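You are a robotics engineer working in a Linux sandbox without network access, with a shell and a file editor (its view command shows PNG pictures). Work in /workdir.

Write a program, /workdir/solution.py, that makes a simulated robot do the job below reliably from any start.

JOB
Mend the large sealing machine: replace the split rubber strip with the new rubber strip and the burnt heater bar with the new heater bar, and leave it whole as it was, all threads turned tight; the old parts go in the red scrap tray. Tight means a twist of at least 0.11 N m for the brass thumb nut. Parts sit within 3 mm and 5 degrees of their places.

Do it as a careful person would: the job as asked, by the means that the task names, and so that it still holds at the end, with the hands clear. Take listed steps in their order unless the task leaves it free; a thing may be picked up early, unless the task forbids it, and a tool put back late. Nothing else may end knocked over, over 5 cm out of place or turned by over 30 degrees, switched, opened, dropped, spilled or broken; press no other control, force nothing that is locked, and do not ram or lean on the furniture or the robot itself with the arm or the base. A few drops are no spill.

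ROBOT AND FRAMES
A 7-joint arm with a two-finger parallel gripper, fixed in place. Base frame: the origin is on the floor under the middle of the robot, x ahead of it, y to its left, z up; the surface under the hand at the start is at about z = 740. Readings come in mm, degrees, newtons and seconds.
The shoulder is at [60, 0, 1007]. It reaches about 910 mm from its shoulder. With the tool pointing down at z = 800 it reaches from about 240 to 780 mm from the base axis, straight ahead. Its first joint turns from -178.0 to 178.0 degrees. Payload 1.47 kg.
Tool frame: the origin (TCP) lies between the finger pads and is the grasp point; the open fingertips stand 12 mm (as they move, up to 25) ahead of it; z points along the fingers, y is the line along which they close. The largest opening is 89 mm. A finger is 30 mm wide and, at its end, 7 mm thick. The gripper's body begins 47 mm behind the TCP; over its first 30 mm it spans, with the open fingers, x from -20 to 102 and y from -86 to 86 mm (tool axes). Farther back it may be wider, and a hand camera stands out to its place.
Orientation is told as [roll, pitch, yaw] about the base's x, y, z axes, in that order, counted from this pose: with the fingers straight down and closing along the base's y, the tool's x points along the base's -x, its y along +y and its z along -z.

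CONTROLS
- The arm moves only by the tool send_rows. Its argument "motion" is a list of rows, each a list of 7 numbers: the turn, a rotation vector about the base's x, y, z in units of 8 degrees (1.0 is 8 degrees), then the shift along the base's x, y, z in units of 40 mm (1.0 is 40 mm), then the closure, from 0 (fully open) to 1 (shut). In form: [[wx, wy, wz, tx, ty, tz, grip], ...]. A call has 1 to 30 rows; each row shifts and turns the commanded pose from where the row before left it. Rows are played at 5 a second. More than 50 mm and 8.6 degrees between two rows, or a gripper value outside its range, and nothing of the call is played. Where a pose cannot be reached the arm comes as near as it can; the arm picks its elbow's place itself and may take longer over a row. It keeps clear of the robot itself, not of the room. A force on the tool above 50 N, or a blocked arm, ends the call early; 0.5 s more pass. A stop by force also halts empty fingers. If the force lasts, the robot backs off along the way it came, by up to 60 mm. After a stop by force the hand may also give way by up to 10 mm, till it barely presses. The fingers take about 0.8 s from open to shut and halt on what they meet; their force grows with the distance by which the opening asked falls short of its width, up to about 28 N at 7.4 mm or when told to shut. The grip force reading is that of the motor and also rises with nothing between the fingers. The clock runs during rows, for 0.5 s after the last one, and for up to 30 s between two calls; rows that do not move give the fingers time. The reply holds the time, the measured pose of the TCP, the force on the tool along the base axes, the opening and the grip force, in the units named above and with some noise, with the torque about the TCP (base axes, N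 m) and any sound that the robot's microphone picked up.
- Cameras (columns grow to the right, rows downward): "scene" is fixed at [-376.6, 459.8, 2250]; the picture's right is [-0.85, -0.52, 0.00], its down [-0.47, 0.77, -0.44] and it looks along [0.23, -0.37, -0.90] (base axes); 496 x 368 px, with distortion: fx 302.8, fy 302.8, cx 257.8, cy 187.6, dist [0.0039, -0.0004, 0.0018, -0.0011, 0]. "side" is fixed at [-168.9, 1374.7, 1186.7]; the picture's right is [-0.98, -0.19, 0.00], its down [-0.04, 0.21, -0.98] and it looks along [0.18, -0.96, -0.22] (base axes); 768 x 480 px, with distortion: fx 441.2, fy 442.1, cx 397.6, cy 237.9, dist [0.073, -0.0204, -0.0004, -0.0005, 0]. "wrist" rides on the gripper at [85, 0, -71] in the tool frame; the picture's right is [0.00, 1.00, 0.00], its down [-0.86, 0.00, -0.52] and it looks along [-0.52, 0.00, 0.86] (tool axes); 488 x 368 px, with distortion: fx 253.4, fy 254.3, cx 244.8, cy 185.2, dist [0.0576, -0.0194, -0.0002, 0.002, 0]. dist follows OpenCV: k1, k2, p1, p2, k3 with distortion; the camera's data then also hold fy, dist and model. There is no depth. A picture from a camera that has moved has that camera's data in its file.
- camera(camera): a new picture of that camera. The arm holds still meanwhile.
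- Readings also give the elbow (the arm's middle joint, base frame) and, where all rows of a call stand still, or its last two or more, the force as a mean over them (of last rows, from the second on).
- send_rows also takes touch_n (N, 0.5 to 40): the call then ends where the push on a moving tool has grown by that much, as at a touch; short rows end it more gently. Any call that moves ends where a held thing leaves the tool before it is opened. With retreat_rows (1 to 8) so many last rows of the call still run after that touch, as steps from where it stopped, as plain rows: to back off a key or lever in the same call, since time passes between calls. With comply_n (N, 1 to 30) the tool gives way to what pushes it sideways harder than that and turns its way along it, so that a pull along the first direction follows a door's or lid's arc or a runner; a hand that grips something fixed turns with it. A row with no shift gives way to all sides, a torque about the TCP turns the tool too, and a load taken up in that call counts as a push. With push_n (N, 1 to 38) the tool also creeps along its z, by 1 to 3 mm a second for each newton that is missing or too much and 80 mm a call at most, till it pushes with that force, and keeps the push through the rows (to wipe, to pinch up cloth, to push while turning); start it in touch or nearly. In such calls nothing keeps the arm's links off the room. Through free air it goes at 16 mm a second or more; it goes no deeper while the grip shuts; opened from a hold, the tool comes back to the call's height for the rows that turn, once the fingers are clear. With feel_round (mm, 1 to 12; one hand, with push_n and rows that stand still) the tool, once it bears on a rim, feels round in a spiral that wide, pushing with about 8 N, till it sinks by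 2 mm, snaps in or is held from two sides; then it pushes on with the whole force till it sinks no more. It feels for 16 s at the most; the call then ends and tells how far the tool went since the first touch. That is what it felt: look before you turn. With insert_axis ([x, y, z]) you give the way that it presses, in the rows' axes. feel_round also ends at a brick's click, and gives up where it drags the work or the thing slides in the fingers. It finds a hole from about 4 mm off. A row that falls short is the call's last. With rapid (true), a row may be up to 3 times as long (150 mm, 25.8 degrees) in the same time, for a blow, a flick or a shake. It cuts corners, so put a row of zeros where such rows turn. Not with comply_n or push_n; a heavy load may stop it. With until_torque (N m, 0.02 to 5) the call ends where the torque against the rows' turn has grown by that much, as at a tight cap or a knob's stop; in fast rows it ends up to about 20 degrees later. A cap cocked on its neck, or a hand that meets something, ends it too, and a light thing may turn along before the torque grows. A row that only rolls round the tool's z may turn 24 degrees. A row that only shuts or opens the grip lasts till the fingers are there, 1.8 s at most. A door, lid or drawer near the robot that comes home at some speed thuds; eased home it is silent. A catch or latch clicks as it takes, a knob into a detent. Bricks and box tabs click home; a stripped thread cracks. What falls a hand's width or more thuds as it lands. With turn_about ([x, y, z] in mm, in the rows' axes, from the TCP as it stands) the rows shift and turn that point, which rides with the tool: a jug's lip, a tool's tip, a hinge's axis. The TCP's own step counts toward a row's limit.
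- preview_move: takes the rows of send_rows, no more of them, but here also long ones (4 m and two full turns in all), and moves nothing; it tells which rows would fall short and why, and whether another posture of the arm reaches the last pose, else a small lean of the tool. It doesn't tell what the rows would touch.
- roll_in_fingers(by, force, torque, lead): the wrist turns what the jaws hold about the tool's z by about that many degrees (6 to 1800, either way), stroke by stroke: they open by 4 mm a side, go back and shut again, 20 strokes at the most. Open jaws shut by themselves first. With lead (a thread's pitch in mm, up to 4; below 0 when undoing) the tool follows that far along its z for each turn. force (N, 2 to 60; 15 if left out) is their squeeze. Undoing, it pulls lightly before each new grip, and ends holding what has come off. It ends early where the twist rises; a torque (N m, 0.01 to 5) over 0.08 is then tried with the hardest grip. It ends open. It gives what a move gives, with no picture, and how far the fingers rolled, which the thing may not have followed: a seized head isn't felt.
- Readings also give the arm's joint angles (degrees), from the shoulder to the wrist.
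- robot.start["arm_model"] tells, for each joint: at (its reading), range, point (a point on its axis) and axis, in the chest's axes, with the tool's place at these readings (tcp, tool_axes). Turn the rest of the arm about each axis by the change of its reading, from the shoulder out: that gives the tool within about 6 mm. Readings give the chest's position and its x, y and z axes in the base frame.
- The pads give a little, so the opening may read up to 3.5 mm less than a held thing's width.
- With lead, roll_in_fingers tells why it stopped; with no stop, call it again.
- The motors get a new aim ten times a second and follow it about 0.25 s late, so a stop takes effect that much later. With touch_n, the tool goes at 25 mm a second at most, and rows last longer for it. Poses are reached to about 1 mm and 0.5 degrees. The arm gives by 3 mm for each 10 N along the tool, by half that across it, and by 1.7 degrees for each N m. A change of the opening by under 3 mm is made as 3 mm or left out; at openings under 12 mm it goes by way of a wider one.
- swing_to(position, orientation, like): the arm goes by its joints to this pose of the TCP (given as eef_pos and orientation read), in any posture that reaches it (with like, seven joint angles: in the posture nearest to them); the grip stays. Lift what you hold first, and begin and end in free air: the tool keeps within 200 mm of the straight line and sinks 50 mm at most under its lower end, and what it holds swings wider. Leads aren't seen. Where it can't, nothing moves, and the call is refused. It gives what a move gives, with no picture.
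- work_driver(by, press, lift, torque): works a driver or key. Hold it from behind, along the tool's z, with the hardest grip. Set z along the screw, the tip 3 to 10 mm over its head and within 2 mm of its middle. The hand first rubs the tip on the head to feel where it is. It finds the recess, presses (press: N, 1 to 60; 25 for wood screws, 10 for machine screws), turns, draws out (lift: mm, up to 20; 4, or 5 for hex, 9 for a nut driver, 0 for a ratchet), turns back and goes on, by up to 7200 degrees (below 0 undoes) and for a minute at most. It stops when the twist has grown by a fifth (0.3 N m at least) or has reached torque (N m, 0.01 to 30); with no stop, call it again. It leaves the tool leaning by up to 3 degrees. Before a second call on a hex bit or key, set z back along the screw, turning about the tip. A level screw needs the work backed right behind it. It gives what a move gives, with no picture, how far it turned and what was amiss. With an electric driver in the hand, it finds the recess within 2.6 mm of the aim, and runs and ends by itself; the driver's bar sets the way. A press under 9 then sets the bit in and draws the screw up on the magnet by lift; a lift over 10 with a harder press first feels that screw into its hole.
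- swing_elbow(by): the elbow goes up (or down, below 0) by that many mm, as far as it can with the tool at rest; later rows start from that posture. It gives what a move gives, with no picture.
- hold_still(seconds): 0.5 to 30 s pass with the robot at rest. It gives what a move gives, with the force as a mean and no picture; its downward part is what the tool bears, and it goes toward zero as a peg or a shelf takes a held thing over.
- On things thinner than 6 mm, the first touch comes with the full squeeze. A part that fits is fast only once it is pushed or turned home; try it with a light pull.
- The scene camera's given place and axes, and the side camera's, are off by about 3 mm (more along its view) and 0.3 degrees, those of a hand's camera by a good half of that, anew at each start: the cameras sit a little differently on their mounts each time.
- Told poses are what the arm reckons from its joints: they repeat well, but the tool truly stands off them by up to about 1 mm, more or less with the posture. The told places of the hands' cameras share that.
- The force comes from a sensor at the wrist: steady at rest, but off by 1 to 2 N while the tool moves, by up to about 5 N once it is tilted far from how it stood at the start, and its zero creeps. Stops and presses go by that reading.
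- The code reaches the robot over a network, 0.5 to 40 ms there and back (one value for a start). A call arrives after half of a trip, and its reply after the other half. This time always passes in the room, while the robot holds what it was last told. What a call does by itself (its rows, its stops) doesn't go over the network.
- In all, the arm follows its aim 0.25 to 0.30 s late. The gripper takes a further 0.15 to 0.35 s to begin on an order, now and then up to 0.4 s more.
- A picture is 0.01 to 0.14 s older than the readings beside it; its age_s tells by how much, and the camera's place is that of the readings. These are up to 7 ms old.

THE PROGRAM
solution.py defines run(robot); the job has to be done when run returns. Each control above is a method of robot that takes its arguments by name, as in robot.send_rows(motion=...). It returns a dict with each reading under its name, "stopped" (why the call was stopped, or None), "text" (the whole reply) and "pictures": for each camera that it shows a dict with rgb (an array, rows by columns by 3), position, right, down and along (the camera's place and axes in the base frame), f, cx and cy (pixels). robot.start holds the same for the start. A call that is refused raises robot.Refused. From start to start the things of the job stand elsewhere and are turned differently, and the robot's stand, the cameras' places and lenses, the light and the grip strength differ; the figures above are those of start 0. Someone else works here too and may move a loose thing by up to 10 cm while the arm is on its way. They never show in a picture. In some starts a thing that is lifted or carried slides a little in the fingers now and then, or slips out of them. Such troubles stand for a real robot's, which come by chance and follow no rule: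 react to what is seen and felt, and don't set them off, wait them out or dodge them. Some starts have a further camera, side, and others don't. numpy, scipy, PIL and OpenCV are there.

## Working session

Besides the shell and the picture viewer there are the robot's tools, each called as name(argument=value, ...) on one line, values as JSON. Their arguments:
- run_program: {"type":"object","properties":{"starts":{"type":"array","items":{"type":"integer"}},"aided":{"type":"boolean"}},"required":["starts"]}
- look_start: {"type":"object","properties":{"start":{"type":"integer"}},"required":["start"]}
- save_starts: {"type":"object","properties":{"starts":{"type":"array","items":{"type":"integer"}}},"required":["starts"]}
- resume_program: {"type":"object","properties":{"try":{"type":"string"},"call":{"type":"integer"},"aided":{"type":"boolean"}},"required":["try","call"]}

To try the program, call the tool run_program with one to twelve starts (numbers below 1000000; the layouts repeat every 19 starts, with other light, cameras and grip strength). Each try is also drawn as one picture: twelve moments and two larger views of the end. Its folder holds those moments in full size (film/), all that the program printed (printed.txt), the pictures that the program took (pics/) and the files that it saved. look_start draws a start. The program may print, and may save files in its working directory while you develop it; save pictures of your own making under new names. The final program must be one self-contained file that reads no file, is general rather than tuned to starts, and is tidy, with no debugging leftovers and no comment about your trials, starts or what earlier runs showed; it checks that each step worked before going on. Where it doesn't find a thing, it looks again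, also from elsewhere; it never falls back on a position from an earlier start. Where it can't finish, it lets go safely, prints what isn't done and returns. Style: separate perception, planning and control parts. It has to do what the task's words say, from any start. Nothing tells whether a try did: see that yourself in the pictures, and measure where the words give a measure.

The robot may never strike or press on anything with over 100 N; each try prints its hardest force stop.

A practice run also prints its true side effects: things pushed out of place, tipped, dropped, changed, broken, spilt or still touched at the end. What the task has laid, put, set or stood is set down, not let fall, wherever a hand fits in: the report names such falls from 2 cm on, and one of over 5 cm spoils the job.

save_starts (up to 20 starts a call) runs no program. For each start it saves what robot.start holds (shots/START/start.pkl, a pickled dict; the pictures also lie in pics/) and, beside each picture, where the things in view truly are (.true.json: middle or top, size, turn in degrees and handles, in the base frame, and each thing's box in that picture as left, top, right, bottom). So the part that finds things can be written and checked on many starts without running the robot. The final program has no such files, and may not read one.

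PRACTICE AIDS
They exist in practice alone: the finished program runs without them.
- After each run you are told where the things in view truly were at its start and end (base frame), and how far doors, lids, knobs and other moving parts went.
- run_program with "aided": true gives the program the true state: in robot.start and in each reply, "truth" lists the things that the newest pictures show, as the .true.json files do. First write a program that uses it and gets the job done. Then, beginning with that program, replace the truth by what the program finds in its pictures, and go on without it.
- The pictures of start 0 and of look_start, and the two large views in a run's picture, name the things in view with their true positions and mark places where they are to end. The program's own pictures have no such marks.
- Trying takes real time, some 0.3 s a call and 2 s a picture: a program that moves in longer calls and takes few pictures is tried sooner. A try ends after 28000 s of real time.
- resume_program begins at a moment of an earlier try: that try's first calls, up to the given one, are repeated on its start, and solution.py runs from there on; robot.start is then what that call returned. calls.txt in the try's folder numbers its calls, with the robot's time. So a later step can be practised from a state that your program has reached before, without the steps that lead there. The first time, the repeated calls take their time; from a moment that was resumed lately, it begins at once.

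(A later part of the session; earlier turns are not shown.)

```bash
cd /workdir; cat src/c_perception.py
```

```text
# ---------------------------------------------------------------- perception

WOOD_CHROMA = (0.16, 0.33)
MOUNT_DOUBT = np.array([2.0, 2.0, 2.5, 0.2, 0.2, 0.2])
MAP_CELL = 2.0
STIRRED, MOVED = 2.5, 5.0

# A long thing's lit top shows better than its sides, which makes it seem that much higher.
LIT_TOP = 2.0

# How far a guessed pose may be off: along u, v and w, then about them.
RESTING = (5.0, 5.0, 0.0, 0.0, 0.0, 3.0)
UNMOVED = (2.0, 2.0, 0.0, 0.0, 0.0, 0.2)
SHIMMED = (5.0, 5.0, 0.0, 0.3, 0.5, 3.0)


def ramp(x, low, high):
    return np.clip((x - low) / (high - low), 0.0, 1.0)


def sample(image, pixels):
    """Bilinear reading of an image at a two-dimensional array of pixel positions."""
    return cv2.remap(image, pixels.astype(np.float32), None, cv2.INTER_LINEAR, borderMode=cv2.BORDER_REPLICATE)


class View:
    """A wrist picture in tones relative to the table's wood, with its camera and the fingers masked.

    mount is the correction of the camera's told pose; all views share it.
    """

    def __init__(self, picture, tool, opening, mount):
        self.picture, self.tool, self.mount = picture, tool, mount
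        self.told = Pose(np.array(picture["position"], float),
                         np.column_stack([picture[k] for k in ("right", "down", "along")]))
        self.rgb = picture["rgb"].astype(np.float32)
        self.clear = np.zeros(self.rgb.shape[:2], np.uint8)
        self.clear[2:-2, 2:-2] = 1
        tip = tip_length(opening)
        for side in (1, -1):
            inner = opening / 2 - 0.5
            pad = block((-16, 16), (side * inner, side * (inner + 8.5)), (tip + 0.5, tip - 30))
            link = block((-19, 19), (side * (inner + 3), side * (inner + 24)), (tip - 42, tip - 60))
            self.hide(tool.place(np.vstack([pad, link])))
        self.hide(tool.place(block((-20, 20), (-90, 90), (tip - 62, tip - 70))))
        self.tones = self.measure_tones()

    @property
    def camera(self):
        return self.told.moved(*self.mount)

    def project(self, points, camera=None):
        """Pixel positions; points far off the optical axis land outside the picture."""
        p = (camera or self.camera).local(points)
        x, y = (np.clip(p[..., i] / np.maximum(p[..., 2], 1.0), -1.5, 1.5) for i in (0, 1))
        k1, k2, p1, p2, k3 = self.picture.get("dist", np.zeros(5))
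        r2 = x * x + y * y
        radial = 1 + r2 * (k1 + r2 * (k2 + r2 * k3))
        x, y = (x * radial + 2 * p1 * x * y + p2 * (r2 + 2 * x * x),
                y * radial + 2 * p2 * x * y + p1 * (r2 + 2 * y * y))
        f = self.picture["f"]
        return np.stack([x * f + self.picture["cx"], y * self.picture.get("fy", f) + self.picture["cy"]], -1)

    def hull(self, corners):
        return cv2.convexHull(self.project(corners).round().astype(np.int32))

    def hide(self, corners):
        """Masks a convex solid that stands in front of the scene."""
        hull = self.hull(corners)
        cv2.fillConvexPoly(self.clear, hull, 0)
        cv2.polylines(self.clear, [hull], True, 0, 7)

    def shows(self, pixels):
        rows, columns = self.clear.shape
        x, y = np.moveaxis(pixels.round().astype(int), -1, 0)
        return self.clear[np.clip(y, 0, rows - 1), np.clip(x, 0, columns - 1)] > 0

    def measure_tones(self):
        log = np.log(cv2.GaussianBlur(self.rgb, (0, 0), 0.6) + 4)
        light, red, yellow = log.mean(2), log[..., 0] - log[..., 1], log[..., 1] - log[..., 2]
        usable = (self.clear > 0) & (light > np.log(50))
        wood, level = np.array(WOOD_CHROMA), np.median(light[self.clear > 0])
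        for reach in (0.14, 0.1, 0.07, 0.05):
            alike = usable & (np.hypot(red - wood[0], yellow - wood[1]) < reach)
            if alike.mean() > 0.02:
                wood, level = np.array([np.median(red[alike]), np.median(yellow[alike])]), np.median(light[alike])
        light, red, yellow = (np.float32(t) for t in (light - level, red - wood[0], yellow - wood[1]))
        return {"light": light, "red": red, "yellow": yellow,
                "glow": light + (2 * red + yellow) / 3, "blue": light - (red + 2 * yellow) / 3}

    def colours(self):
        """How far each pixel belongs to each class of colour, from 0 to 1."""
        light, red, yellow = (self.tones[k] for k in ("light", "red", "yellow"))
        neutral = ramp(-red - yellow, 0.12, 0.28)
        scarlet = ramp(red, 0.25, 0.45) * ramp(-yellow, -0.1, 0.05)
        return {"dark": ramp(-light, 0.25, 0.6) * (1 - scarlet),
                "white": neutral * ramp(light, -0.2, 0.15),
                "grey": ramp(0.1 - red - yellow, 0.2, 0.35) * ramp(-light, -0.15, 0.05),
                "red": scarlet,
                "brass": ramp(yellow, 0.18, 0.45) * ramp(-red, -0.28, -0.18)}


def search(shape, views, z, centre, radius, allowed=None):
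    """Rough poses of a shape whose frame lies at height z, the likeliest first, from its colour patches."""
    names = sorted({patch[0].split()[-1] for patch in shape.patches})
    margin = int(max(max(map(abs, patch[1:])) for patch in shape.patches) / MAP_CELL) + 1
    inner = int(radius / MAP_CELL)
    half = inner + int(1.3 * margin) + 1
    steps = np.arange(-half, half + 1) * MAP_CELL
    x, y = np.meshgrid(steps + centre[0], steps + centre[1])
    ground = np.stack([x, y, np.full_like(x, z + shape.patch_height)], -1)
    sums, weights = np.zeros(x.shape + (len(names),), np.float32), np.zeros(x.shape, np.float32)
    for view in views:
        pixels = view.project(ground)
        rays = view.camera.origin - ground
        weight = np.float32(view.shows(pixels) * (rays[..., 2] / np.linalg.norm(rays, axis=-1)) ** 6)
        colours = view.colours()
        sums += np.stack([sample(colours[name], pixels) for name in names], -1) * weight[..., None]
        weights += weight
    layers = [np.where(weights > 1e-3, sums[..., i] / (weights + 1e-9), 0.3).astype(np.float32)
              for i in range(len(names))]

    window = np.arange(half - inner, half + inner + 1)
    du, dv = np.meshgrid(steps[window], steps[window])
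    found = []
    for yaw in np.arange(0.0, shape.symmetry, 3.0):
        spin = cv2.getRotationMatrix2D((half, half), yaw, 1.0)
        tables = {name: cv2.integral(cv2.warpAffine(layer, spin, layer.shape), sdepth=cv2.CV_32F)
                  for name, layer in zip(names, layers)}
        score = np.float32(np.hypot(du, dv) <= radius)
        for colour, *bounds in shape.patches:
            u0, u1, v0, v1 = (int(round(b / MAP_CELL)) + extra for b, extra in zip(bounds, (0, 1, 0, 1)))
            left, right, top, bottom = (slice(window[0] + k, window[-1] + k + 1) for k in (u0, u1, v0, v1))
            table = tables[colour.split()[-1]]
            share = (table[bottom, right] - table[top, right] - table[bottom, left] + table[top, left])
            share /= (u1 - u0) * (v1 - v0)
            score *= np.clip(1 - share if colour.startswith("not") else share, 0.02, 1.0)
        for _ in range(4):
            row, column = np.unravel_index(score.argmax(), score.shape)
            origin = at(centre, z) + du[row, column] * unit(yaw) + dv[row, column] * unit(yaw + 90)
            found.append((score[row, column], Pose.flat(origin, yaw)))
            score[max(row - 8, 0):row + 9, max(column - 20, 0):column + 21] = 0

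    best = []
    for score, pose in sorted(found, key=lambda item: -item[0]):
        if (score > 0.004 and len(best) < 4 and (allowed is None or allowed(pose))
                and all(span(pose.origin, other.origin) > 20 for _, other in best)):
            best.append((score, pose))
    return best


@dataclass
class Edges:
    """Points of an outline, in the thing's frame, and where one view shows them."""

    view: View
    points: np.ndarray
    normals: np.ndarray
    targets: np.ndarray
    found: np.ndarray
    across: np.ndarray

    def misses(self, pose, camera=None):
        return ((self.targets - self.view.project(pose.place(self.points), camera)) * self.normals).sum(1)


def silhouette(outline, pose, eye):
    """Points along an outline's silhouette, seen from above, and its anticlockwise direction there."""
    rays = pose.place(outline.corners) - eye
    flat = rays[:, :2] / np.maximum(-rays[:, 2:], 1.0)
    ring = outline.corners[cv2.convexHull(np.float32(flat * 1000), returnPoints=False)[:, 0]]
    points, directions = [], []
    for a, b in zip(ring, np.roll(ring, -1, 0)):
        length = np.linalg.norm(b - a)
        count = int(np.ceil(length / (1.0 if length < 40 else 3.0)))
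        points += [a + (b - a) * (i + 0.5) / count for i in range(count)]
        directions += [(b - a) / max(length, 1e-9)] * count
    points, directions = np.array(points), np.array(directions)
    keep = slice(None) if outline.where is None else outline.where(points)
    return points[keep], directions[keep]


def find_edges(view, outline, pose, reach):
    """Looks for the outline's edge within reach pixels of where the pose puts it."""
    points, directions = silhouette(outline, pose, view.camera.origin)
    pixels = view.project(pose.place(points))
    tangents = view.project(pose.place(points + 0.2 * directions)) - pixels
    tangents /= np.linalg.norm(tangents, axis=1, keepdims=True) + 1e-9
    normals = np.column_stack([-tangents[:, 1], tangents[:, 0]])
    seen = view.shows(pixels + 3 * normals) & view.shows(pixels - 3 * normals)
    if not seen.any():
        return None
    points, directions, pixels, tangents, normals = (a[seen] for a in (points, directions, pixels, tangents, normals))

    def profile(image, centres, offsets):
        spots = centres[:, None] + offsets[None, :, None] * normals[:, None]
        return sum(sample(image, spots + k * tangents[:, None]) for k in (-0.7, 0.0, 0.7)) / 3

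    offsets = np.arange(-reach - 1, reach + 1.1, 0.5)
    tone = outline.sign * profile(view.tones[outline.tone], pixels, offsets)
    fall, offsets = tone[:, :-4] - tone[:, 4:], offsets[2:-2]
    fall *= view.shows(pixels[:, None] + offsets[None, :, None] * normals[:, None])
    best = (fall * np.exp(-0.5 * (offsets / reach) ** 2)).argmax(1)
    found = (fall[np.arange(len(best)), best] > 0.08) & (best > 0) & (best < len(offsets) - 1)
    targets = pixels + offsets[best, None] * normals

    offsets = np.arange(-2.5, 2.6, 0.5)
    colour = profile(view.rgb, targets, offsets)
    step = colour[:, 8] - colour[:, 2]
    slope = np.maximum(((colour[:, 2:] - colour[:, :-2]) * step[:, None]).sum(2), 0.0)
    slope = np.maximum(slope - 0.5 * slope.max(1, keepdims=True), 0.0)
    targets += ((slope * offsets[1:-1]).sum(1) / (slope.sum(1) + 1e-9))[:, None] * normals
    return Edges(view, points, normals, targets, found, abs(directions[:, 0]) < 0.7)


@dataclass
class Fit:
    """A fitted pose, the shares of the edges along and across the thing that bear it out, and its misfit."""

    shape: Shape
    pose: Pose
    along: float = 0.0
    across: float = 0.0
    misfit: float = np.inf

    @property
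    def good(self):
        return self.along > self.shape.least_share[0] and self.across > self.shape.least_share[1]


def fit(shape, views, guess, doubt, reach=10.0, calibrate=False):
    """Fits a shape's outlines to the views' edges, starting from a guess with the given doubts.

    With calibrate, the views' shared camera correction is fitted as well.
    """
    mount = views[0].mount
    doubt = np.concatenate([doubt, MOUNT_DOUBT if calibrate else np.zeros(6)])
    free = np.flatnonzero(doubt)
    state = np.concatenate([np.zeros(6), mount])

    def residuals(s):
        pose, cameras = guess.moved(*s[:6]), {view: view.told.moved(*s[6:]) for view in views}
        return np.concatenate([e.misses(pose, cameras[e.view]) for e in edges])

    for width in np.geomspace(reach, 2.0, 5):
        edges = [find_edges(view, outline, guess.moved(*state[:6]), width)
                 for view in views for outline in shape.outlines]
        edges = [e for e in edges if e]
        if not edges:
            return Fit(shape, guess)
        found = np.concatenate([e.found for e in edges])
        misses = residuals(state)
        slopes = np.column_stack([(misses - residuals(state + 0.01 * np.eye(12)[i])) / 0.01 for i in free])
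        change = np.zeros(len(free))
        for scale in np.geomspace(width, width / 5, 6):
            weights = found / (1 + ((misses - slopes @ change) / scale) ** 2) ** 2
            change = np.linalg.solve(slopes.T @ (slopes * weights[:, None]) + np.diag(doubt[free] ** -2.0),
                                     slopes.T @ (misses * weights) - state[free] / doubt[free] ** 2)
        state[free] += change
        mount[:] = state[6:]
        misses = misses - slopes @ change
    misses = np.where(found, np.minimum(abs(misses), 1.5), 1.5)
    across = np.concatenate([e.across for e in edges])
    agrees = misses < 1.0
    misfit = sum(weight * np.mean(misses[part] ** 2) for part, weight in ((~across, 1), (across, 2)) if part.any())
    return Fit(shape, guess.moved(*state[:6]), agrees[~across].sum() / max((~across).sum(), 10),
               agrees[across].mean() if across.sum() > 5 else 1.0, misfit)


def recognise(shapes, views, guess, doubt):
    """The best fit among the ways in which a thing may lie."""
    return min((fit(shape, views, guess, doubt) for shape in shapes), key=lambda found: (not found.good, found.misfit))


def relief(solids, margin):
    """The heights of the solids, grown by a margin, as a function of points."""
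    corner, heights = SHOULDER[:2] - 1000, np.full((2000, 2000), TABLE, np.float32)
    for pose, size in sorted(solids, key=lambda solid: solid[0].origin[2] + solid[1][2]):
        outline = pose.place(rectangle(np.add(size, 2 * margin), 0, 0))[:, :2] - corner
        cv2.fillConvexPoly(heights, cv2.convexHull(np.int32(outline.round())), pose.origin[2] + size[2])
    return lambda points: sample(heights, points[..., :2] - corner)


def along(lines, offsets):
    """Points on lines, each of which is a pair of its middle and its direction."""
    return lines[:, :1] + np.asarray(offsets, float)[:, None] * lines[:, 1:]


class Tracer:
    """Finds a long thing at any height, slope and roll, by its paint in views from several sides.

    Its paint counts for less on the decoys: solids at known places that may look like it.
    """

    RADIUS, UNSEEN = 6.5, 0.3
    TONE_STEP = np.float32([0.15, 0.04, 0.06])

    def __init__(self, shape, views, solids, decoys):
        self.shape, self.views = shape, views
        self.floor, self.bed, self.support = (relief(solids, margin) for margin in (-1, 2, 6))
        self.maps = [self.map_of(view, decoys) for view in views]

    def map_of(self, view, decoys):
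        """Each pixel's three tones, its likeness to the thing's body and its likeness to the tabs."""
        tones = np.dstack([view.tones[name] for name in ("light", "red", "yellow")])
        body, tab = (np.exp(-(((tones - np.clip(tones, *np.float32(paint))) / self.TONE_STEP) ** 2).sum(-1))
                     for paint in (self.shape.paint, self.shape.tab_paint or self.shape.paint))
        trust = np.ones_like(body)
        for corners in decoys:
            cv2.fillConvexPoly(trust, view.hull(corners), 0.5)
        layers = np.dstack([tones / self.TONE_STEP, body * trust]), cv2.blur(tab, (3, 3))
        for layer in layers:
            layer[view.clear == 0] = np.nan
        return layers

    def lay(self, lines):
        """Puts level lines to rest on what lies under them."""
        u = np.linspace(-0.5, 0.5, 20) * self.shape.size[0]
        ground = self.bed(along(lines, u))
        slopes = (ground[:, None, 10:] - ground[:, :10, None]) / (u[10:] - u[:10, None])
        middles = (ground[:, None, 10:] - slopes * u[10:]).reshape(len(lines), -1)
        best = np.arange(len(lines)), middles.argmax(1)
        lines[:, :, 2] = np.column_stack([middles[best] + self.RADIUS, slopes.reshape(len(lines), -1)[best]])
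        return lines

    def rest(self, lines):
        """How deep each line sinks into what lies under it, and how far either half hovers over it."""
        u = np.linspace(-0.5, 0.5, 60) * self.shape.size[0]
        points = along(lines, u)
        underside = points[..., 2] - self.RADIUS
        gaps = underside - self.support(points)
        sink = (self.floor(points) - underside)[:, abs(u) < BODY_LENGTH / 2].max(1)
        return np.maximum([sink, np.maximum(gaps[:, :33].min(1), gaps[:, 27:].min(1))], 0)

    def evidence(self, lines, view, body_map, tab_map):
        """The logarithm of how well one view bears each line out, along its sides and at its ends."""
        aside = np.cross(lines[:, 1], lines[:, 0] - view.camera.origin)[:, None]
        aside /= np.linalg.norm(aside, axis=-1, keepdims=True)

        def edge(inside, outside):
            a, b = (sample(body_map, view.project(points)) for points in (inside, outside))
            return a[..., 3] * (0.2 + 0.8 * ramp(np.linalg.norm((a - b)[..., :3], axis=-1), 0.7, 2.2))

        points = along(lines, np.linspace(-96, 96, 13))
        sides = np.sqrt(np.prod([edge(points + 3.5 * way * aside, points + 10.5 * way * aside) for way in ENDS], 0))
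        if self.shape.tab_paint:
            points = along(lines, (-128, -119, -110, 110, 119, 128))
            ends = np.max([sample(tab_map, view.project(points + v * aside)) for v in (-5, 0, 5)], 0)
        else:
            ends = edge(along(lines, (-101, 101)), along(lines, (-110, 110)))
        sides, ends = (np.nan_to_num(part, nan=self.UNSEEN) for part in (sides, ends.reshape(len(lines), 2, -1)))
        return np.log(sides.mean(1) + 0.04) + np.log(ends.mean(2) + 0.1).mean(1)

    def score(self, lines):
        seen = np.mean([self.evidence(lines, view, *maps) for view, maps in zip(self.views, self.maps)], 0)
        return seen + np.log(0.3 + 0.7 * np.exp(-(self.rest(lines) ** 2).sum(0) / 100))

    def find(self, guess, reach, rounds, rng):
        """The score, from 0 to about 1, and the pose of the best match within about that reach of a guess."""
        spreads = np.geomspace(reach / 4.5, reach / 1.5, rounds)
        return max((self.climb(guess, reach, spread, rng) for spread in spreads), key=lambda found: found[0])

    def climb(self, guess, reach, spread, rng):
        """Scatters lines round the guess and improves the best of them in ever smaller steps."""
        u, v, yaw = (rng.standard_t(2, (30000, 3)) * (spread, spread, spread / 4)).T
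        middles = guess.origin + wrap(np.column_stack([u, v]), 2 * reach) @ guess.axes[:, :2].T
        lines = self.lay(np.stack([middles, np.array([unit(guess.yaw + a) for a in yaw])], 1))
        scores = self.score(lines)
        for keep, scale in zip((200, 120, 80, 50, 30, 15, 8, 4, 2, 1), np.geomspace(1, 0.25, 10)):
            noise = scale * rng.normal(size=(keep, 4000 // keep, 7)) * rng.uniform(size=(keep, 4000 // keep, 7))
            noise[:, 0] = 0
            steps = noise[..., :6].reshape(keep, -1, 2, 3) * ((4, 4, 6), (0.04, 0.04, 0.12))
            tries = lines[np.argsort(-scores)[:keep], None] + steps
            tries[:, :, 1] /= np.linalg.norm(tries[:, :, 1], axis=-1, keepdims=True)
            tries[:, :, 0] += 70 * noise[..., 6:] * tries[:, :, 1]
            results = self.score(tries.reshape(-1, 2, 3)).reshape(keep, -1)
            lines, scores = tries[np.arange(keep), results.argmax(1)], results.max(1)
        middle, direction = np.average(tries[0], 0, np.exp((results[0] - scores[0]) / 0.04))
        pose = Pose.flat(middle - UP * LIT_TOP, heading(direction)).moved(pitch=-np.degrees(np.arcsin(direction[2])))
        return np.exp(scores[0]), pose.moved(w=-self.RADIUS)


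class NutTracer:
    """Finds a nut at any tilt. In each view it lies within the brass and covers the blot of it nearest to the guess.

    The decoys are other solids with brass on them.
    """

    RIMS = NUT_RIMS - UP * HEAD_MIDDLE
    DIRECTIONS = circles(2.0, (0,), 20)[:, :2].T

    def __init__(self, views, guess, decoys):
        self.centre = guess.point(0, 0, NUT_SIZE[2] / 2)
        self.readings = [self.read(view, decoys) for view in views]

    def read(self, view, decoys):
        """The view, its mm per pixel, each pixel's distance from the brass, and the blot's reach in each direction."""
        scale, square = view.camera.local(self.centre)[2] / view.picture["f"], np.ones((5, 5), np.uint8)
        brass = cv2.morphologyEx(np.uint8(view.tones["yellow"] > 0.27), cv2.MORPH_CLOSE, square) & view.clear
        distances = cv2.GaussianBlur(cv2.distanceTransform(view.clear - brass, cv2.DIST_L2, 5), (0, 0), 0.8)
        for corners in decoys:
            cv2.fillConvexPoly(brass, view.hull(corners), 0)
        blots, _ = cv2.findContours(cv2.morphologyEx(brass, cv2.MORPH_OPEN, square), cv2.RETR_EXTERNAL,
                                    cv2.CHAIN_APPROX_NONE)
        blot = min((blot[:, 0] for blot in blots if cv2.contourArea(blot) * scale ** 2 > 40),
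                   key=lambda blot: np.linalg.norm(blot.mean(0) - view.project(self.centre)), default=None)
        return view, scale, distances, 1e6 if blot is None else (blot @ self.DIRECTIONS).max(0)

    def misses(self, centres, axes):
        """How far the rims stick out of the brass, and the blot out of the rims, for each view and each pose."""
        points, misses = centres[:, None] + self.RIMS @ axes.transpose(0, 2, 1), []
        for view, scale, distances, reaches in self.readings:
            pixels = view.project(points)
            uncovered = np.maximum(reaches - (pixels @ self.DIRECTIONS).max(1), 0)
            misses.append(scale * np.sqrt((sample(distances, pixels) ** 2).mean(1) + (uncovered ** 2).mean(1)))
        return np.array(misses)

    def misfit(self, centres, axes):
        """A measure that one view cannot spoil, as the nut's face may glare white in it."""
        return np.log(self.misses(centres, axes) ** 2 + 0.5).sum(0)

    def find(self, rng):
        """The nut's pose, with v level, or None if there is no nut."""
        centres, axes = self.centre + rng.normal(0, 7, (12000, 3)), Rotation.random(12000, rng).as_matrix()
        misfits = self.misfit(centres, axes)
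        for keep, scale in zip((300, 200, 150, 100, 60, 40, 20, 10, 5, 1), np.geomspace(1, 0.15, 10)):
            best, count = np.argsort(misfits)[:keep], 6000 // keep
            noise = scale * rng.normal(size=(keep * count, 6)) * (np.arange(keep * count) % count / count)[:, None]
            centres = np.repeat(centres[best], count, 0) + 4 * noise[:, :3]
            axes = turn(40 * noise[:, 3:]) @ np.repeat(axes[best], count, 0)
            misfits = self.misfit(centres, axes)
            best = misfits.reshape(keep, count).argmin(1) + count * np.arange(keep)
            centres, axes, misfits = centres[best], axes[best], misfits[best]
        self.report = np.sort(self.misses(centres, axes)[:, 0])
        if np.sort(self.misses(centres, axes)[:, 0])[-2] > 2.0:
            return None
        head = Pose(centres[0], axes[0])
        return Pose.flat(head.point(0, 0, -HEAD_MIDDLE), heading(head.axes[:, 2])).moved(pitch=head.tilt)


@dataclass(eq=False)
class Thing:
    """What is known of a thing: the ways it may lie (upright first), its pose and the views that show it there.

    It is loose once it has left its first place and lost from a fall till it is seen again. After a fall a long
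    thing is rough: its pose is known only to some millimetres, and its roll not at all. A nut is rough while it
    lies toppled or off the machine. snags are solids that the fingers have met beside it.
    """

    name: str
    shapes: tuple
    shape: Shape = None
    pose: Pose = None
    loose: bool = False
    lost: bool = False
    rough: bool = False
    views: list = field(default_factory=list)
    snags: list = field(default_factory=list)

    def expect(self, pose, shape=None, rough=False):
        self.pose, self.shape, self.rough, self.lost = pose, shape or self.shapes[0], rough, False
        self.views = []

    def spot(self, views, level, centre, radius, allowed):
        """Searches the views for the thing, lying flat at that level; tells whether it was found."""
        for score, pose in search(self.shapes[0], views, level, centre, radius, allowed):
            result = recognise(self.shapes, views, pose, RESTING)
            if result.good and (score > 0.25 or min(result.along, result.across) > 0.65):
                self.expect(result.pose, result.shape)
                return True
        return False

    def follow(self, view):
        """Takes in a new view and tells how far the thing is from where it was thought to be.

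        A shift along the thing counts for less, as not every view shows its ends.
        """
        result = recognise(self.shapes, [view], self.pose, RESTING)
        if not result.good:
            return np.inf
        ends = np.outer((0.5, -0.5), (self.shape.size[0], 0, 0))
        shift = (abs(self.pose.local(result.pose.place(ends)) - ends) * (0.3, 1, 0)).max()
        self.views = self.views[-5:] + [view] if shift < STIRRED else [view]
        result = recognise(self.shapes, self.views, result.pose, RESTING)
        self.pose, self.shape = result.pose, result.shape
        return shift


def hides_tray(thing, view):
    """Whether something covers the tray's red all along the line on which a long thing is thought to lie."""
    line = np.outer(np.linspace(-0.45, 0.45, 40), (BODY_LENGTH, 0, 0)) + UP * thing.shape.size[2] / 2
    pixels = view.project(thing.pose.place(line))[None]
    return np.mean(view.shows(pixels) & (sample(view.colours()["red"], pixels) < 0.5)) > 0.85


def calibrate(views, guess):
    """The machine's pose and the camera's correction, from views at several turns of the wrist."""
    pose = fit(WHOLE_MACHINE, views, guess, SHIMMED, calibrate=True).pose
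    resting = pose.at_height(TABLE + abs(pose.axes[2, 0]) * MACHINE_LENGTH / 2)
    return fit(WHOLE_MACHINE, views, resting, SHIMMED, reach=4.0, calibrate=True)
```

```bash
cd /workdir; cat src/d_planning.py src/e_control.py
```

```text
# ---------------------------------------------------------------- planning

WRIST_BACK, WRIST_ASIDE, LONGEST_STRETCH = 247.0, 76.0, 641.0
WRIST_RANGE = 160.0
CAMERA_AHEAD, CAMERA_BACK = 85.0, 71.0
CARRY_LEVEL, HOVER = TABLE + 52.0, 44.0
TIP_ROLL, MOST_PITCH = 61.5, 65.0
RIGHTING_U, NUT_PLAY, NUT_BITE, ON_RIMS = 123.0, 5.0, 4.5, 61.5
STROKE = 280.0
FINGER_PROFILE = ((0, 0), (3.5, 0), (7, 0), (10, 7.5), (12.5, 7.5))
ANY_OFFSET, GRIP_DEPTH = (0, 25, 50, 70, 88), 7.5


def hand(position, yaw, lean=STILL):
    return Pose(np.array(position, float), turn(lean) @ turn(UP * yaw) @ DOWNWARD)


def lean_of(tool):
    axis = np.cross(-UP, tool.axes[:, 2])
    sine = np.linalg.norm(axis)
    return axis * np.degrees(np.arctan2(sine, -tool.axes[2, 2])) / max(sine, 1e-9)


def yaw_of(tool):
    """The tool's yaw, counted so that the wrist never passes its stop between two such values."""
    facing = azimuth(tool.origin)
    return facing - (facing - heading(-turn(-lean_of(tool)) @ tool.axes[:, 0])) % 360


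def mid_yaw(point):
    """The yaw at which the wrist is in the middle of its range."""
    return azimuth(point) - 180


def wrist_turn(tool):
    return abs(yaw_of(tool) - mid_yaw(tool.origin))


def stretch(tool):
    """The distance from the shoulder to the wrist."""
    flange = tool.point(0, 0, -WRIST_BACK) - SHOULDER
    aside = flange - tool.axes[:, 2] * (flange @ tool.axes[:, 2])
    return np.linalg.norm(flange - WRIST_ASIDE * aside / np.linalg.norm(aside))


def feasible(tool):
    return stretch(tool) <= LONGEST_STRETCH and wrist_turn(tool) <= WRIST_RANGE


def viewpoint(position, yaw):
    """An upright hand as near to that position and yaw as the arm allows."""
    middle = mid_yaw(position)
    tool = hand(position, middle + np.clip(wrap(yaw - middle), -WRIST_RANGE, WRIST_RANGE))
    while stretch(tool) > LONGEST_STRETCH:
        tool = tool.shifted(2 * unit(middle))
    return tool


def square_yaws(pose, point):
    """The four yaws square to a thing, the easiest for the wrist first."""
    middle = mid_yaw(point)
    return sorted((middle + wrap(pose.yaw + k - middle) for k in range(0, 360, 90)), key=lambda yaw: abs(yaw - middle))


def screwing_yaws(machine, point, way):
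    """The wrist's first and last yaw for turning a nut, anticlockwise for way 1; the one at which the nut is
    free of its thread is square to the machine."""
    middle = mid_yaw(point)
    square = max(yaw for yaw in square_yaws(machine, point) if yaw < middle + WRIST_RANGE - 8)
    return (middle - STROKE / 2, square)[::way]


def survey_poses(radius, azimuths):
    return [hand(at(SHOULDER + radius * unit(a), TABLE + 340), a - 90) for a in azimuths]


def overview(centre, height, side=1):
    """A hand that shows the surroundings of a point, looking across the way from the robot to it."""
    yaw = azimuth(centre) - 90 * side
    return viewpoint(centre - 40 * unit(azimuth(centre)) + 50 * unit(yaw) + UP * height, yaw)


def end_views(thing, tool):
    """Hands that show the profile of a long thing's ends, the nearer turn first."""
    reach = thing.shape.size[0] / 2 - 15
    hands = [viewpoint(thing.pose.point(end * reach, 0, 66), thing.pose.yaw + 90 - 90 * end) for end in (1, -1)]
    return sorted(hands, key=lambda other: abs(yaw_of(other) - yaw_of(tool)))


def side_views(pose, height, tool):
    """Hands that show a whole long thing from either side, with the camera that high; the nearer turn first."""
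    centre = at(pose.origin, TABLE + DECK + height - CAMERA_BACK)
    hands = [viewpoint(centre + (CAMERA_AHEAD - 0.3 * height) * unit(yaw), yaw)
             for yaw in (pose.yaw + 90, pose.yaw - 90)]
    return sorted(hands, key=lambda other: abs(yaw_of(other) - yaw_of(tool)))


def grip_views(thing, grip):
    """Hands turned as for a grip: with the camera straight over the thing's end, and over the grip itself."""
    side = np.sign(grip.axes[:, 0] @ thing.pose.axes[:, 0])
    over_end = thing.pose.point(side * (thing.shape.size[0] / 2 - CAMERA_AHEAD + 8))
    return [viewpoint(at(over_end, max(over_end[2], thing.pose.origin[2]) + 75), yaw_of(grip)), grip.raised(HOVER)]


def hand_on(pose, side, offset, rise):
    """The hand across a long thing, its camera towards the given end and its TCP that far over the underside."""
    return Pose(pose.point(side * offset, 0, rise), pose.axes @ np.diag([side, -side, -1.0]))


def grip_on(thing, side, offset, depth):
    """A grip with the fingertips that far below the thing's top, leaning only as far as reach demands."""
    middle = thing.pose.moved(w=thing.shape.size[2] - depth)
    for lean in sorted(range(-20, 21), key=abs):
        grip = hand_on(middle.moved(roll=lean), side, offset, FINGERTIP)
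        if feasible(grip) and feasible(grip.raised(55)):
            return grip
    return None


def clearance(points, solids):
    """How near the points come to the nearest of the solids, each a box with a pose and a size."""
    def gap(pose, size):
        u, v, w = pose.local(points).T
        return np.max([abs(u) - size[0] / 2, abs(v) - size[1] / 2, w - size[2]], 0).min()
    return min(gap(*solid) for solid in solids)


def room(tool, opening, solids):
    """The clearance of the fingers at that opening."""
    points = [[x, side * (opening / 2 + y), FINGERTIP - z]
              for x in range(-15, 16, 3) for side in (1, -1) for y, z in FINGER_PROFILE]
    return clearance(tool.place(np.array(points)), solids)


def snags_beside(grip, opening):
    """Solids that stand for whatever the fingers have met on their way to a grip."""
    return [(Pose.flat(grip.point(0, side * (opening / 2 + 8), FINGERTIP), grip.yaw), (20, 3, 9)) for side in ENDS]


def best_grip(thing, solids, offsets=ANY_OFFSET, depth=GRIP_DEPTH, sides=ENDS):
    """The hand and its opening: roomy above all, then upright, at an early offset and easy on the wrist."""
    options = []
    for rank, offset in enumerate(offsets):
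        for grip in filter(None, (grip_on(thing, side, offset, depth) for side in sides)):
            for play in (14, 9, 5) if thing.rough else (8, 4):
                opening = thing.shape.size[1] + play
                crowding = np.clip(2 - room(grip, opening, solids), 0, 4)
                cost = 20 * crowding + 30 * abs(grip.axes[2, 1]) + 12 * rank - play + wrist_turn(grip) / 200
                options.append((cost, grip, opening))
    return min(options, key=lambda option: option[0])[1:] if options else None


def best_push(thing, solids):
    """The hand low behind a thing's end, where it ends the shortest push that leaves room for a grip, and its
    opening: shut, or open so that one finger alone goes into a narrow gap."""
    length, width, _ = thing.shape.size
    body = thing.pose.place(block(np.linspace(-length / 2, length / 2, 50), (-width / 4, width / 4), (2,)))
    fingers = [(0, aside) for aside in sorted(range(-9, 10), key=abs)]
    fingers += [(30, side * (18.5 + aside)) for aside in sorted(range(-5, 6), key=abs) for side in ENDS]

    def lane_room(option):
        opening, lane = option
        return min(1.5, *(room(tool, opening, solids) if feasible(tool) else 0 for tool in lane))

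    for depth, distance, way, side in product((11.5, 8.0, 4.5), range(20, 161, 20), ENDS, ENDS):
        ahead = way * thing.pose.axes[:, 0]
        start = grip_on(thing, side, -way * side * (length / 2 + 22), depth)
        choice = best_grip(replace(thing, pose=thing.pose.moved(way * distance)), solids)
        if start and choice and room(*choice, solids) > 1.9 and clearance(body + ahead * distance, solids) > -1:
            opening, lane = max(((gap, [start.moved(v=aside).shifted(ahead * u) for u in range(0, distance + 21, 20)])
                                 for gap, aside in fingers), key=lane_room)
            if lane_room((opening, lane)) > 0.4:
                return lane[0], lane[-1], opening
    return None


def squared(thing, tool):
    """A thing's pose in the tool frame once the pads have closed on it."""
    half = thing.shape.size[2] / 2
    middle = thing.pose.moved(w=half).within(tool)
    side = np.sign(middle.axes[0, 0])
    return Pose(middle.origin * (1, 0, 1) + UP * half, np.diag([side, -side, -1.0]))


def hand_for(target, held):
    """The hand that brings a thing, held in that pose, to its target."""
    return ORIGIN.within(held).carried(target)


def easier_way(target, held, tool):
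    """The target or its half turn, whichever the wrist reaches with less turning."""
    def effort(way):
        goal = hand_for(way, held)
        return not feasible(goal), abs(yaw_of(goal) - yaw_of(tool))
    return min((target, target.moved(yaw=180)), key=effort)


def route(start, goal, height, turning_spot):
    """Waypoints up to a safe height, across and down; a large turn is made over the given spot."""
    if span(start.origin, goal.origin) < 6 and abs(yaw_of(goal) - yaw_of(start)) < 4:
        return [goal]
    up, over = (pose.at_height(max(pose.origin[2], height)) for pose in (start, goal))
    if abs(yaw_of(goal) - yaw_of(start)) < 30:
        return [up, over, goal]
    spot, middle = at(turning_spot, max(height, min(up.origin[2], over.origin[2]))), mid_yaw(turning_spot)
    turns = [hand(spot, np.clip(yaw_of(pose), middle - WRIST_RANGE, middle + WRIST_RANGE)) for pose in (start, goal)]
    return [up, *turns, over, goal]


def over_tray(tray, point, margin=0.0):
    u, v, _ = tray.local(point)
    return abs(u) < TRAY_SIZE[0] / 2 + margin and abs(v) < TRAY_SIZE[1] / 2 + margin


def ends_of(thing):
    return thing.pose.place(np.outer((0.5, -0.5), (thing.shape.size[0], 0, 0)))


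def lies_in(tray, thing):
    return all(over_tray(tray, end, -2) and end[2] < tray.origin[2] + TRAY_SIZE[2] - 8 for end in ends_of(thing))


def over_machine(machine, point, margin=0.0, far_edge=MACHINE_V[1]):
    u, v, _ = machine.local(point)
    return abs(u) < MACHINE_LENGTH / 2 + margin and MACHINE_V[0] - margin < v < far_edge + margin


def tray_frame(tray, machine):
    """The tray's frame with u away from the robot, and the sign of v on the side away from the machine."""
    frame = tray if tray.axes[:, 0] @ (tray.origin - SHOULDER) > 0 else tray.moved(yaw=180)
    return frame, -np.sign(frame.local(machine.point(0, HINGE_V))[1])


def scrap_place(tray, machine, aside):
    frame, away = tray_frame(tray, machine)
    return frame.moved(v=away * aside, w=TRAY_FLOOR)


def staging_place(tray, machine):
    """A place across the tray's rims and beside the scrap in it, with u away from the machine."""
    frame, away = tray_frame(tray, machine)
    return frame.moved(70, 26 * away, TRAY_SIZE[2], yaw=90 * away)


def tipping_hand(place, back, held, height):
    """The hand rolled down towards the robot, with the middle of the held thing just over the place."""
    upright = hand_on(place, 1, 0, 0)
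    axes = turn(np.cross(UP, back) * TIP_ROLL) @ upright.axes
    return Pose(place.point(0, 0, 20) - axes @ (held.origin - UP * height / 2), axes)


def nut_views(point, tool):
    """Hands that show a point at a slant from four sides, the nearer turn first."""
    yaws = [mid_yaw(point) + angle for angle in (-135, -45, 45, 135)]
    hands = [viewpoint(at(point, CARRY_LEVEL + FINGERTIP) - 25 * unit(yaw), yaw) for yaw in yaws]
    return hands if yaw_of(tool) < mid_yaw(point) else hands[::-1]


def best_nut_grip(pose, machine, solids):
    """The hand, its opening and the held pose for a stray nut: roomy and secure above all, then fit to right it.

    The pads ride up where the nut tapers. To be righted it must face the camera, at the pads' other corner.
    """
    head, options = pose.point(0, 0, HEAD_MIDDLE), []
    rims, on_end = pose.place(nut_rims(4)) - head, abs(wrap(pose.tilt, 180)) < 20
    for angle, offset, rise in product(range(0, 360, 30), (-9, 0, 9), (-2.5, -1, 0.5, 2, 7.5)):
        if rise > rims[:, 2].max() - NUT_BITE:
            continue
        yaw = angle + (machine.yaw if on_end else heading(pose.axes[:, 1]) + 90)
        across, higher = (rims[rims[:, 2] > level] @ unit(yaw + 90) for level in (rise, rise + 2.5))
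        middle = head + offset * unit(yaw) + (across.max() + across.min()) / 2 * unit(yaw + 90)
        grip, opening = hand(middle + UP * (rise + FINGERTIP), yaw), np.ptp(across) + NUT_PLAY
        if feasible(grip):
            lying = Pose.flat(head, yaw + 180).moved(pitch=pose.tilt).moved(w=-HEAD_MIDDLE) if on_end else pose
            unfit = 0 if (on_end or angle == 0) and offset < 0 else 12 + abs(offset) / 9
            askew = 0 if on_end or angle % 180 == 0 else 8 if angle % 90 == 0 else 25
            crowding, taper = np.clip(1.5 - room(grip, opening, solids), 0, 4), np.ptp(across) - np.ptp(higher)
            options.append((20 * (crowding + taper) + unfit + askew + rise, grip, opening, lying.within(grip)))
    return min(options, key=lambda option: option[0])[1:] if options else None


def righting_hands(machine, held):
    """The upright hand and the pitched one that lay a held nut down nearer to upright, beyond the strip's end.

    A nut rests on its face, on its side, on both its rims or on its collar, and goes from each to the next. One
    that is not held so that it can be pitched is only laid down, with its face to the strip.
    """
    end = max(ENDS, key=lambda end: -end * machine.axes[:, 0] @ (machine.origin - SHOULDER))
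    spot = machine.point(end * RIGHTING_U, GROOVE_V, DECK)
    lying = held.carried(hand(STILL, 180))
    turned = heading(lying.axes[:, 1]) - 90
    upright = viewpoint(spot + UP * 70, heading(end * machine.axes[:, 0]) - turned)
    tilt = 90 if abs(lying.tilt - 90) < 9 else lying.tilt
    pitch = min(tilt if tilt < 72 else tilt - ON_RIMS, MOST_PITCH)
    tool = upright.moved(pitch=pitch if abs(wrap(turned)) < 1 and held.point(0, 0, HEAD_MIDDLE)[0] < -5 else 0)
    nut = held.carried(tool)
    return upright, tool.shifted(spot - at(nut.point(0, 0, NUT_SIZE[2] / 2), nut.place(NUT_RIMS)[:, 2].min()))


def dither(step, count):
    """Offsets to try in turn: none, then round a widening spiral."""
    return [step * np.sqrt(max(k - 1, 0) / 1.5) * unit(137.5 * k) for k in range(count)]


# ---------------------------------------------------------------- control

ROW_SHIFT, ROW_TURN, ROW_ROLL, MOST_ROWS = 40.0, 8.0, 23.9, 30
REST = (STILL, STILL)


class Trouble(Exception):
    """Something went wrong that another attempt may mend."""


class Arm:
    """Moves, grips and looks, and keeps track of what the fingers hold."""

    def __init__(self, robot):
        self.robot, self.state = robot, robot.start
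        self.opening = FULL_OPENING
        self.mount = np.zeros(6)
        self.sounds = ""
        self.load, self.held = None, None

    @property
    def tool(self):
        axes = Rotation.from_euler("xyz", self.state["orientation"], degrees=True).as_matrix() @ DOWNWARD
        return Pose(np.array(self.state["eef_pos"], float), axes)

    @property
    def z(self):
        return self.state["eef_pos"][2]

    @property
    def twist(self):
        """The torque with which a held thing resists being turned clockwise."""
        return self.state["ft_torque"][2]

    def play(self, steps, **stops):
        """Plays (turn, shift) steps and tells whether one of the given stops ended them."""
        closure = float(np.clip(1 - self.opening / FULL_OPENING, 0, 1))
        rows = [[*map(float, spin / ROW_TURN), *map(float, shift / ROW_SHIFT), closure] for spin, shift in steps]
        for first in range(0, len(rows), MOST_ROWS):
            self.state = self.robot.send_rows(motion=rows[first:first + MOST_ROWS], **stops)
            self.sounds += str(self.state.get("heard", ""))
            if self.load and self.state["width"] < 5:
                fallen = self.forget_load()
                fallen.lost = True
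                raise Trouble(f"the {fallen.name} slipped from the fingers")
            if self.state["stopped"]:
                if not {"touch_n", "until_torque"} & set(stops):
                    raise Trouble(f"the arm was stopped: {self.state['stopped']}")
                return True
        return False

    def follow(self, waypoints, step=ROW_SHIFT, **stops):
        steps, start = [], self.tool
        for goal in waypoints:
            shift, yaw, lean = goal.origin - start.origin, yaw_of(start), lean_of(start)
            more_yaw, more_lean = yaw_of(goal) - yaw, lean_of(goal) - lean
            count = max(np.linalg.norm(shift) / step, (abs(more_yaw) + np.linalg.norm(more_lean)) / ROW_TURN)
            count = max(int(np.ceil(count)), 1)
            axes = [hand(STILL, yaw + more_yaw * t, lean + more_lean * t).axes for t in np.linspace(0, 1, count + 1)]
            steps += [(Rotation.from_matrix(b @ a.T).as_rotvec(degrees=True), shift / count)
                      for a, b in zip(axes, axes[1:])] + [REST]
            start = goal
        return self.play(steps, **stops)

    def move(self, goal, step=ROW_SHIFT):
        """Goes straight to a pose, once more if what the arm had given way leaves it short."""
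        for _ in range(2):
            self.follow([goal], step)
            if np.linalg.norm(self.tool.origin - goal.origin) < 1.5:
                break

    def settle(self, goal, marks, tolerance):
        """Comes down to a pose until the marks (in the tool frame) are within the tolerance of it, level-wise."""
        for attempt in range(8):
            self.follow([goal.raised(3), goal] if attempt else [goal], step=20)
            misses = (self.tool.place(marks) - goal.place(marks))[:, :2]
            if np.linalg.norm(misses, axis=1).max() < tolerance * (1 + attempt / 8):
                break

    def feel(self, rise, force, step=1.0):
        """Moves slowly up or down and tells whether it met a force on the way."""
        count = max(int(np.ceil(abs(rise) / step)), 1)
        return self.play([(STILL, UP * rise / count)] * count + [REST], touch_n=force)

    def lower(self, z, force=2.0, step=1.5):
        return self.feel(z - self.z, force, step)

    def press(self, force, until=None):
        """Presses on from a touch up to a force or a sound, eases off and tells whether the sound came."""
        self.sounds, start, depth = "", self.z, 0.0
        while depth < 30 and self.state["wrist_force"][2] < force and not (until and until in self.sounds):
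            self.play([(STILL, -2 * UP), REST])
            depth += 2
        self.play([(STILL, UP * max(depth - (start - self.z) - 1, 0)), REST])
        return bool(until) and until in self.sounds

    def rub(self, radius, depth):
        """Presses that much deeper and circles on the spot."""
        path = [radius * min(2 * t, 1, 8 * (1 - t)) * unit(1080 * t) for t in np.linspace(0, 1, 28)]
        self.play([(STILL, -depth * UP)] + [(STILL, step) for step in np.diff(path, axis=0)] + [REST])

    def spin(self, angle, rise=0.0, rest=1, **stops):
        """Turns about the vertical, anticlockwise from above."""
        count = max(int(np.ceil(abs(angle) / ROW_ROLL)), 1)
        return self.play([(UP * angle / count, UP * rise / count)] * count + [REST] * rest, **stops)

    def forget_load(self):
        """Takes the load to be where the fingers last had it."""
        load, self.load = self.load, None
        if load:
            load.expect(self.held.carried(self.tool), load.shape)
        return load

    def open(self, opening):
        self.forget_load()
        self.opening = opening
        self.play([REST] * 2)

    def close(self, thing, slack=1.7):
        """Grips a thing, which must be as wide as it is in one of the ways it may lie."""
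        self.opening = 0.0
        self.play([REST] * 2)
        fitting = [shape for shape in (thing.shape, *thing.shapes) if abs(self.state["width"] - shape.size[1]) < slack]
        if not fitting:
            self.open(max(self.state["width"], thing.shape.size[1]) + 6)
            thing.lost = thing.loose
            raise Trouble(f"the fingers did not close on the {thing.name} as they should")
        thing.shape = fitting[0]

    def take(self, thing, held):
        self.load, self.held = thing, held
        thing.loose, thing.snags = True, []

    def swing(self, goal):
        """Goes to a pose with the elbow up and the wrist wound as the planning expects."""
        yaw, facing = yaw_of(goal), azimuth(goal.origin)
        self.state = self.robot.swing_to(position=goal.origin.tolist(), orientation=[0.0, 0.0, float(wrap(yaw))],
                                         like=[float(facing), 0, 0, 100, 0, 80, float(facing - yaw - 180)])

    def look(self):
        self.play([REST] * 2)
        picture = self.robot.camera(camera="wrist")["pictures"]["wrist"]
        return View(picture, self.tool, self.state["width"], self.mount)
```

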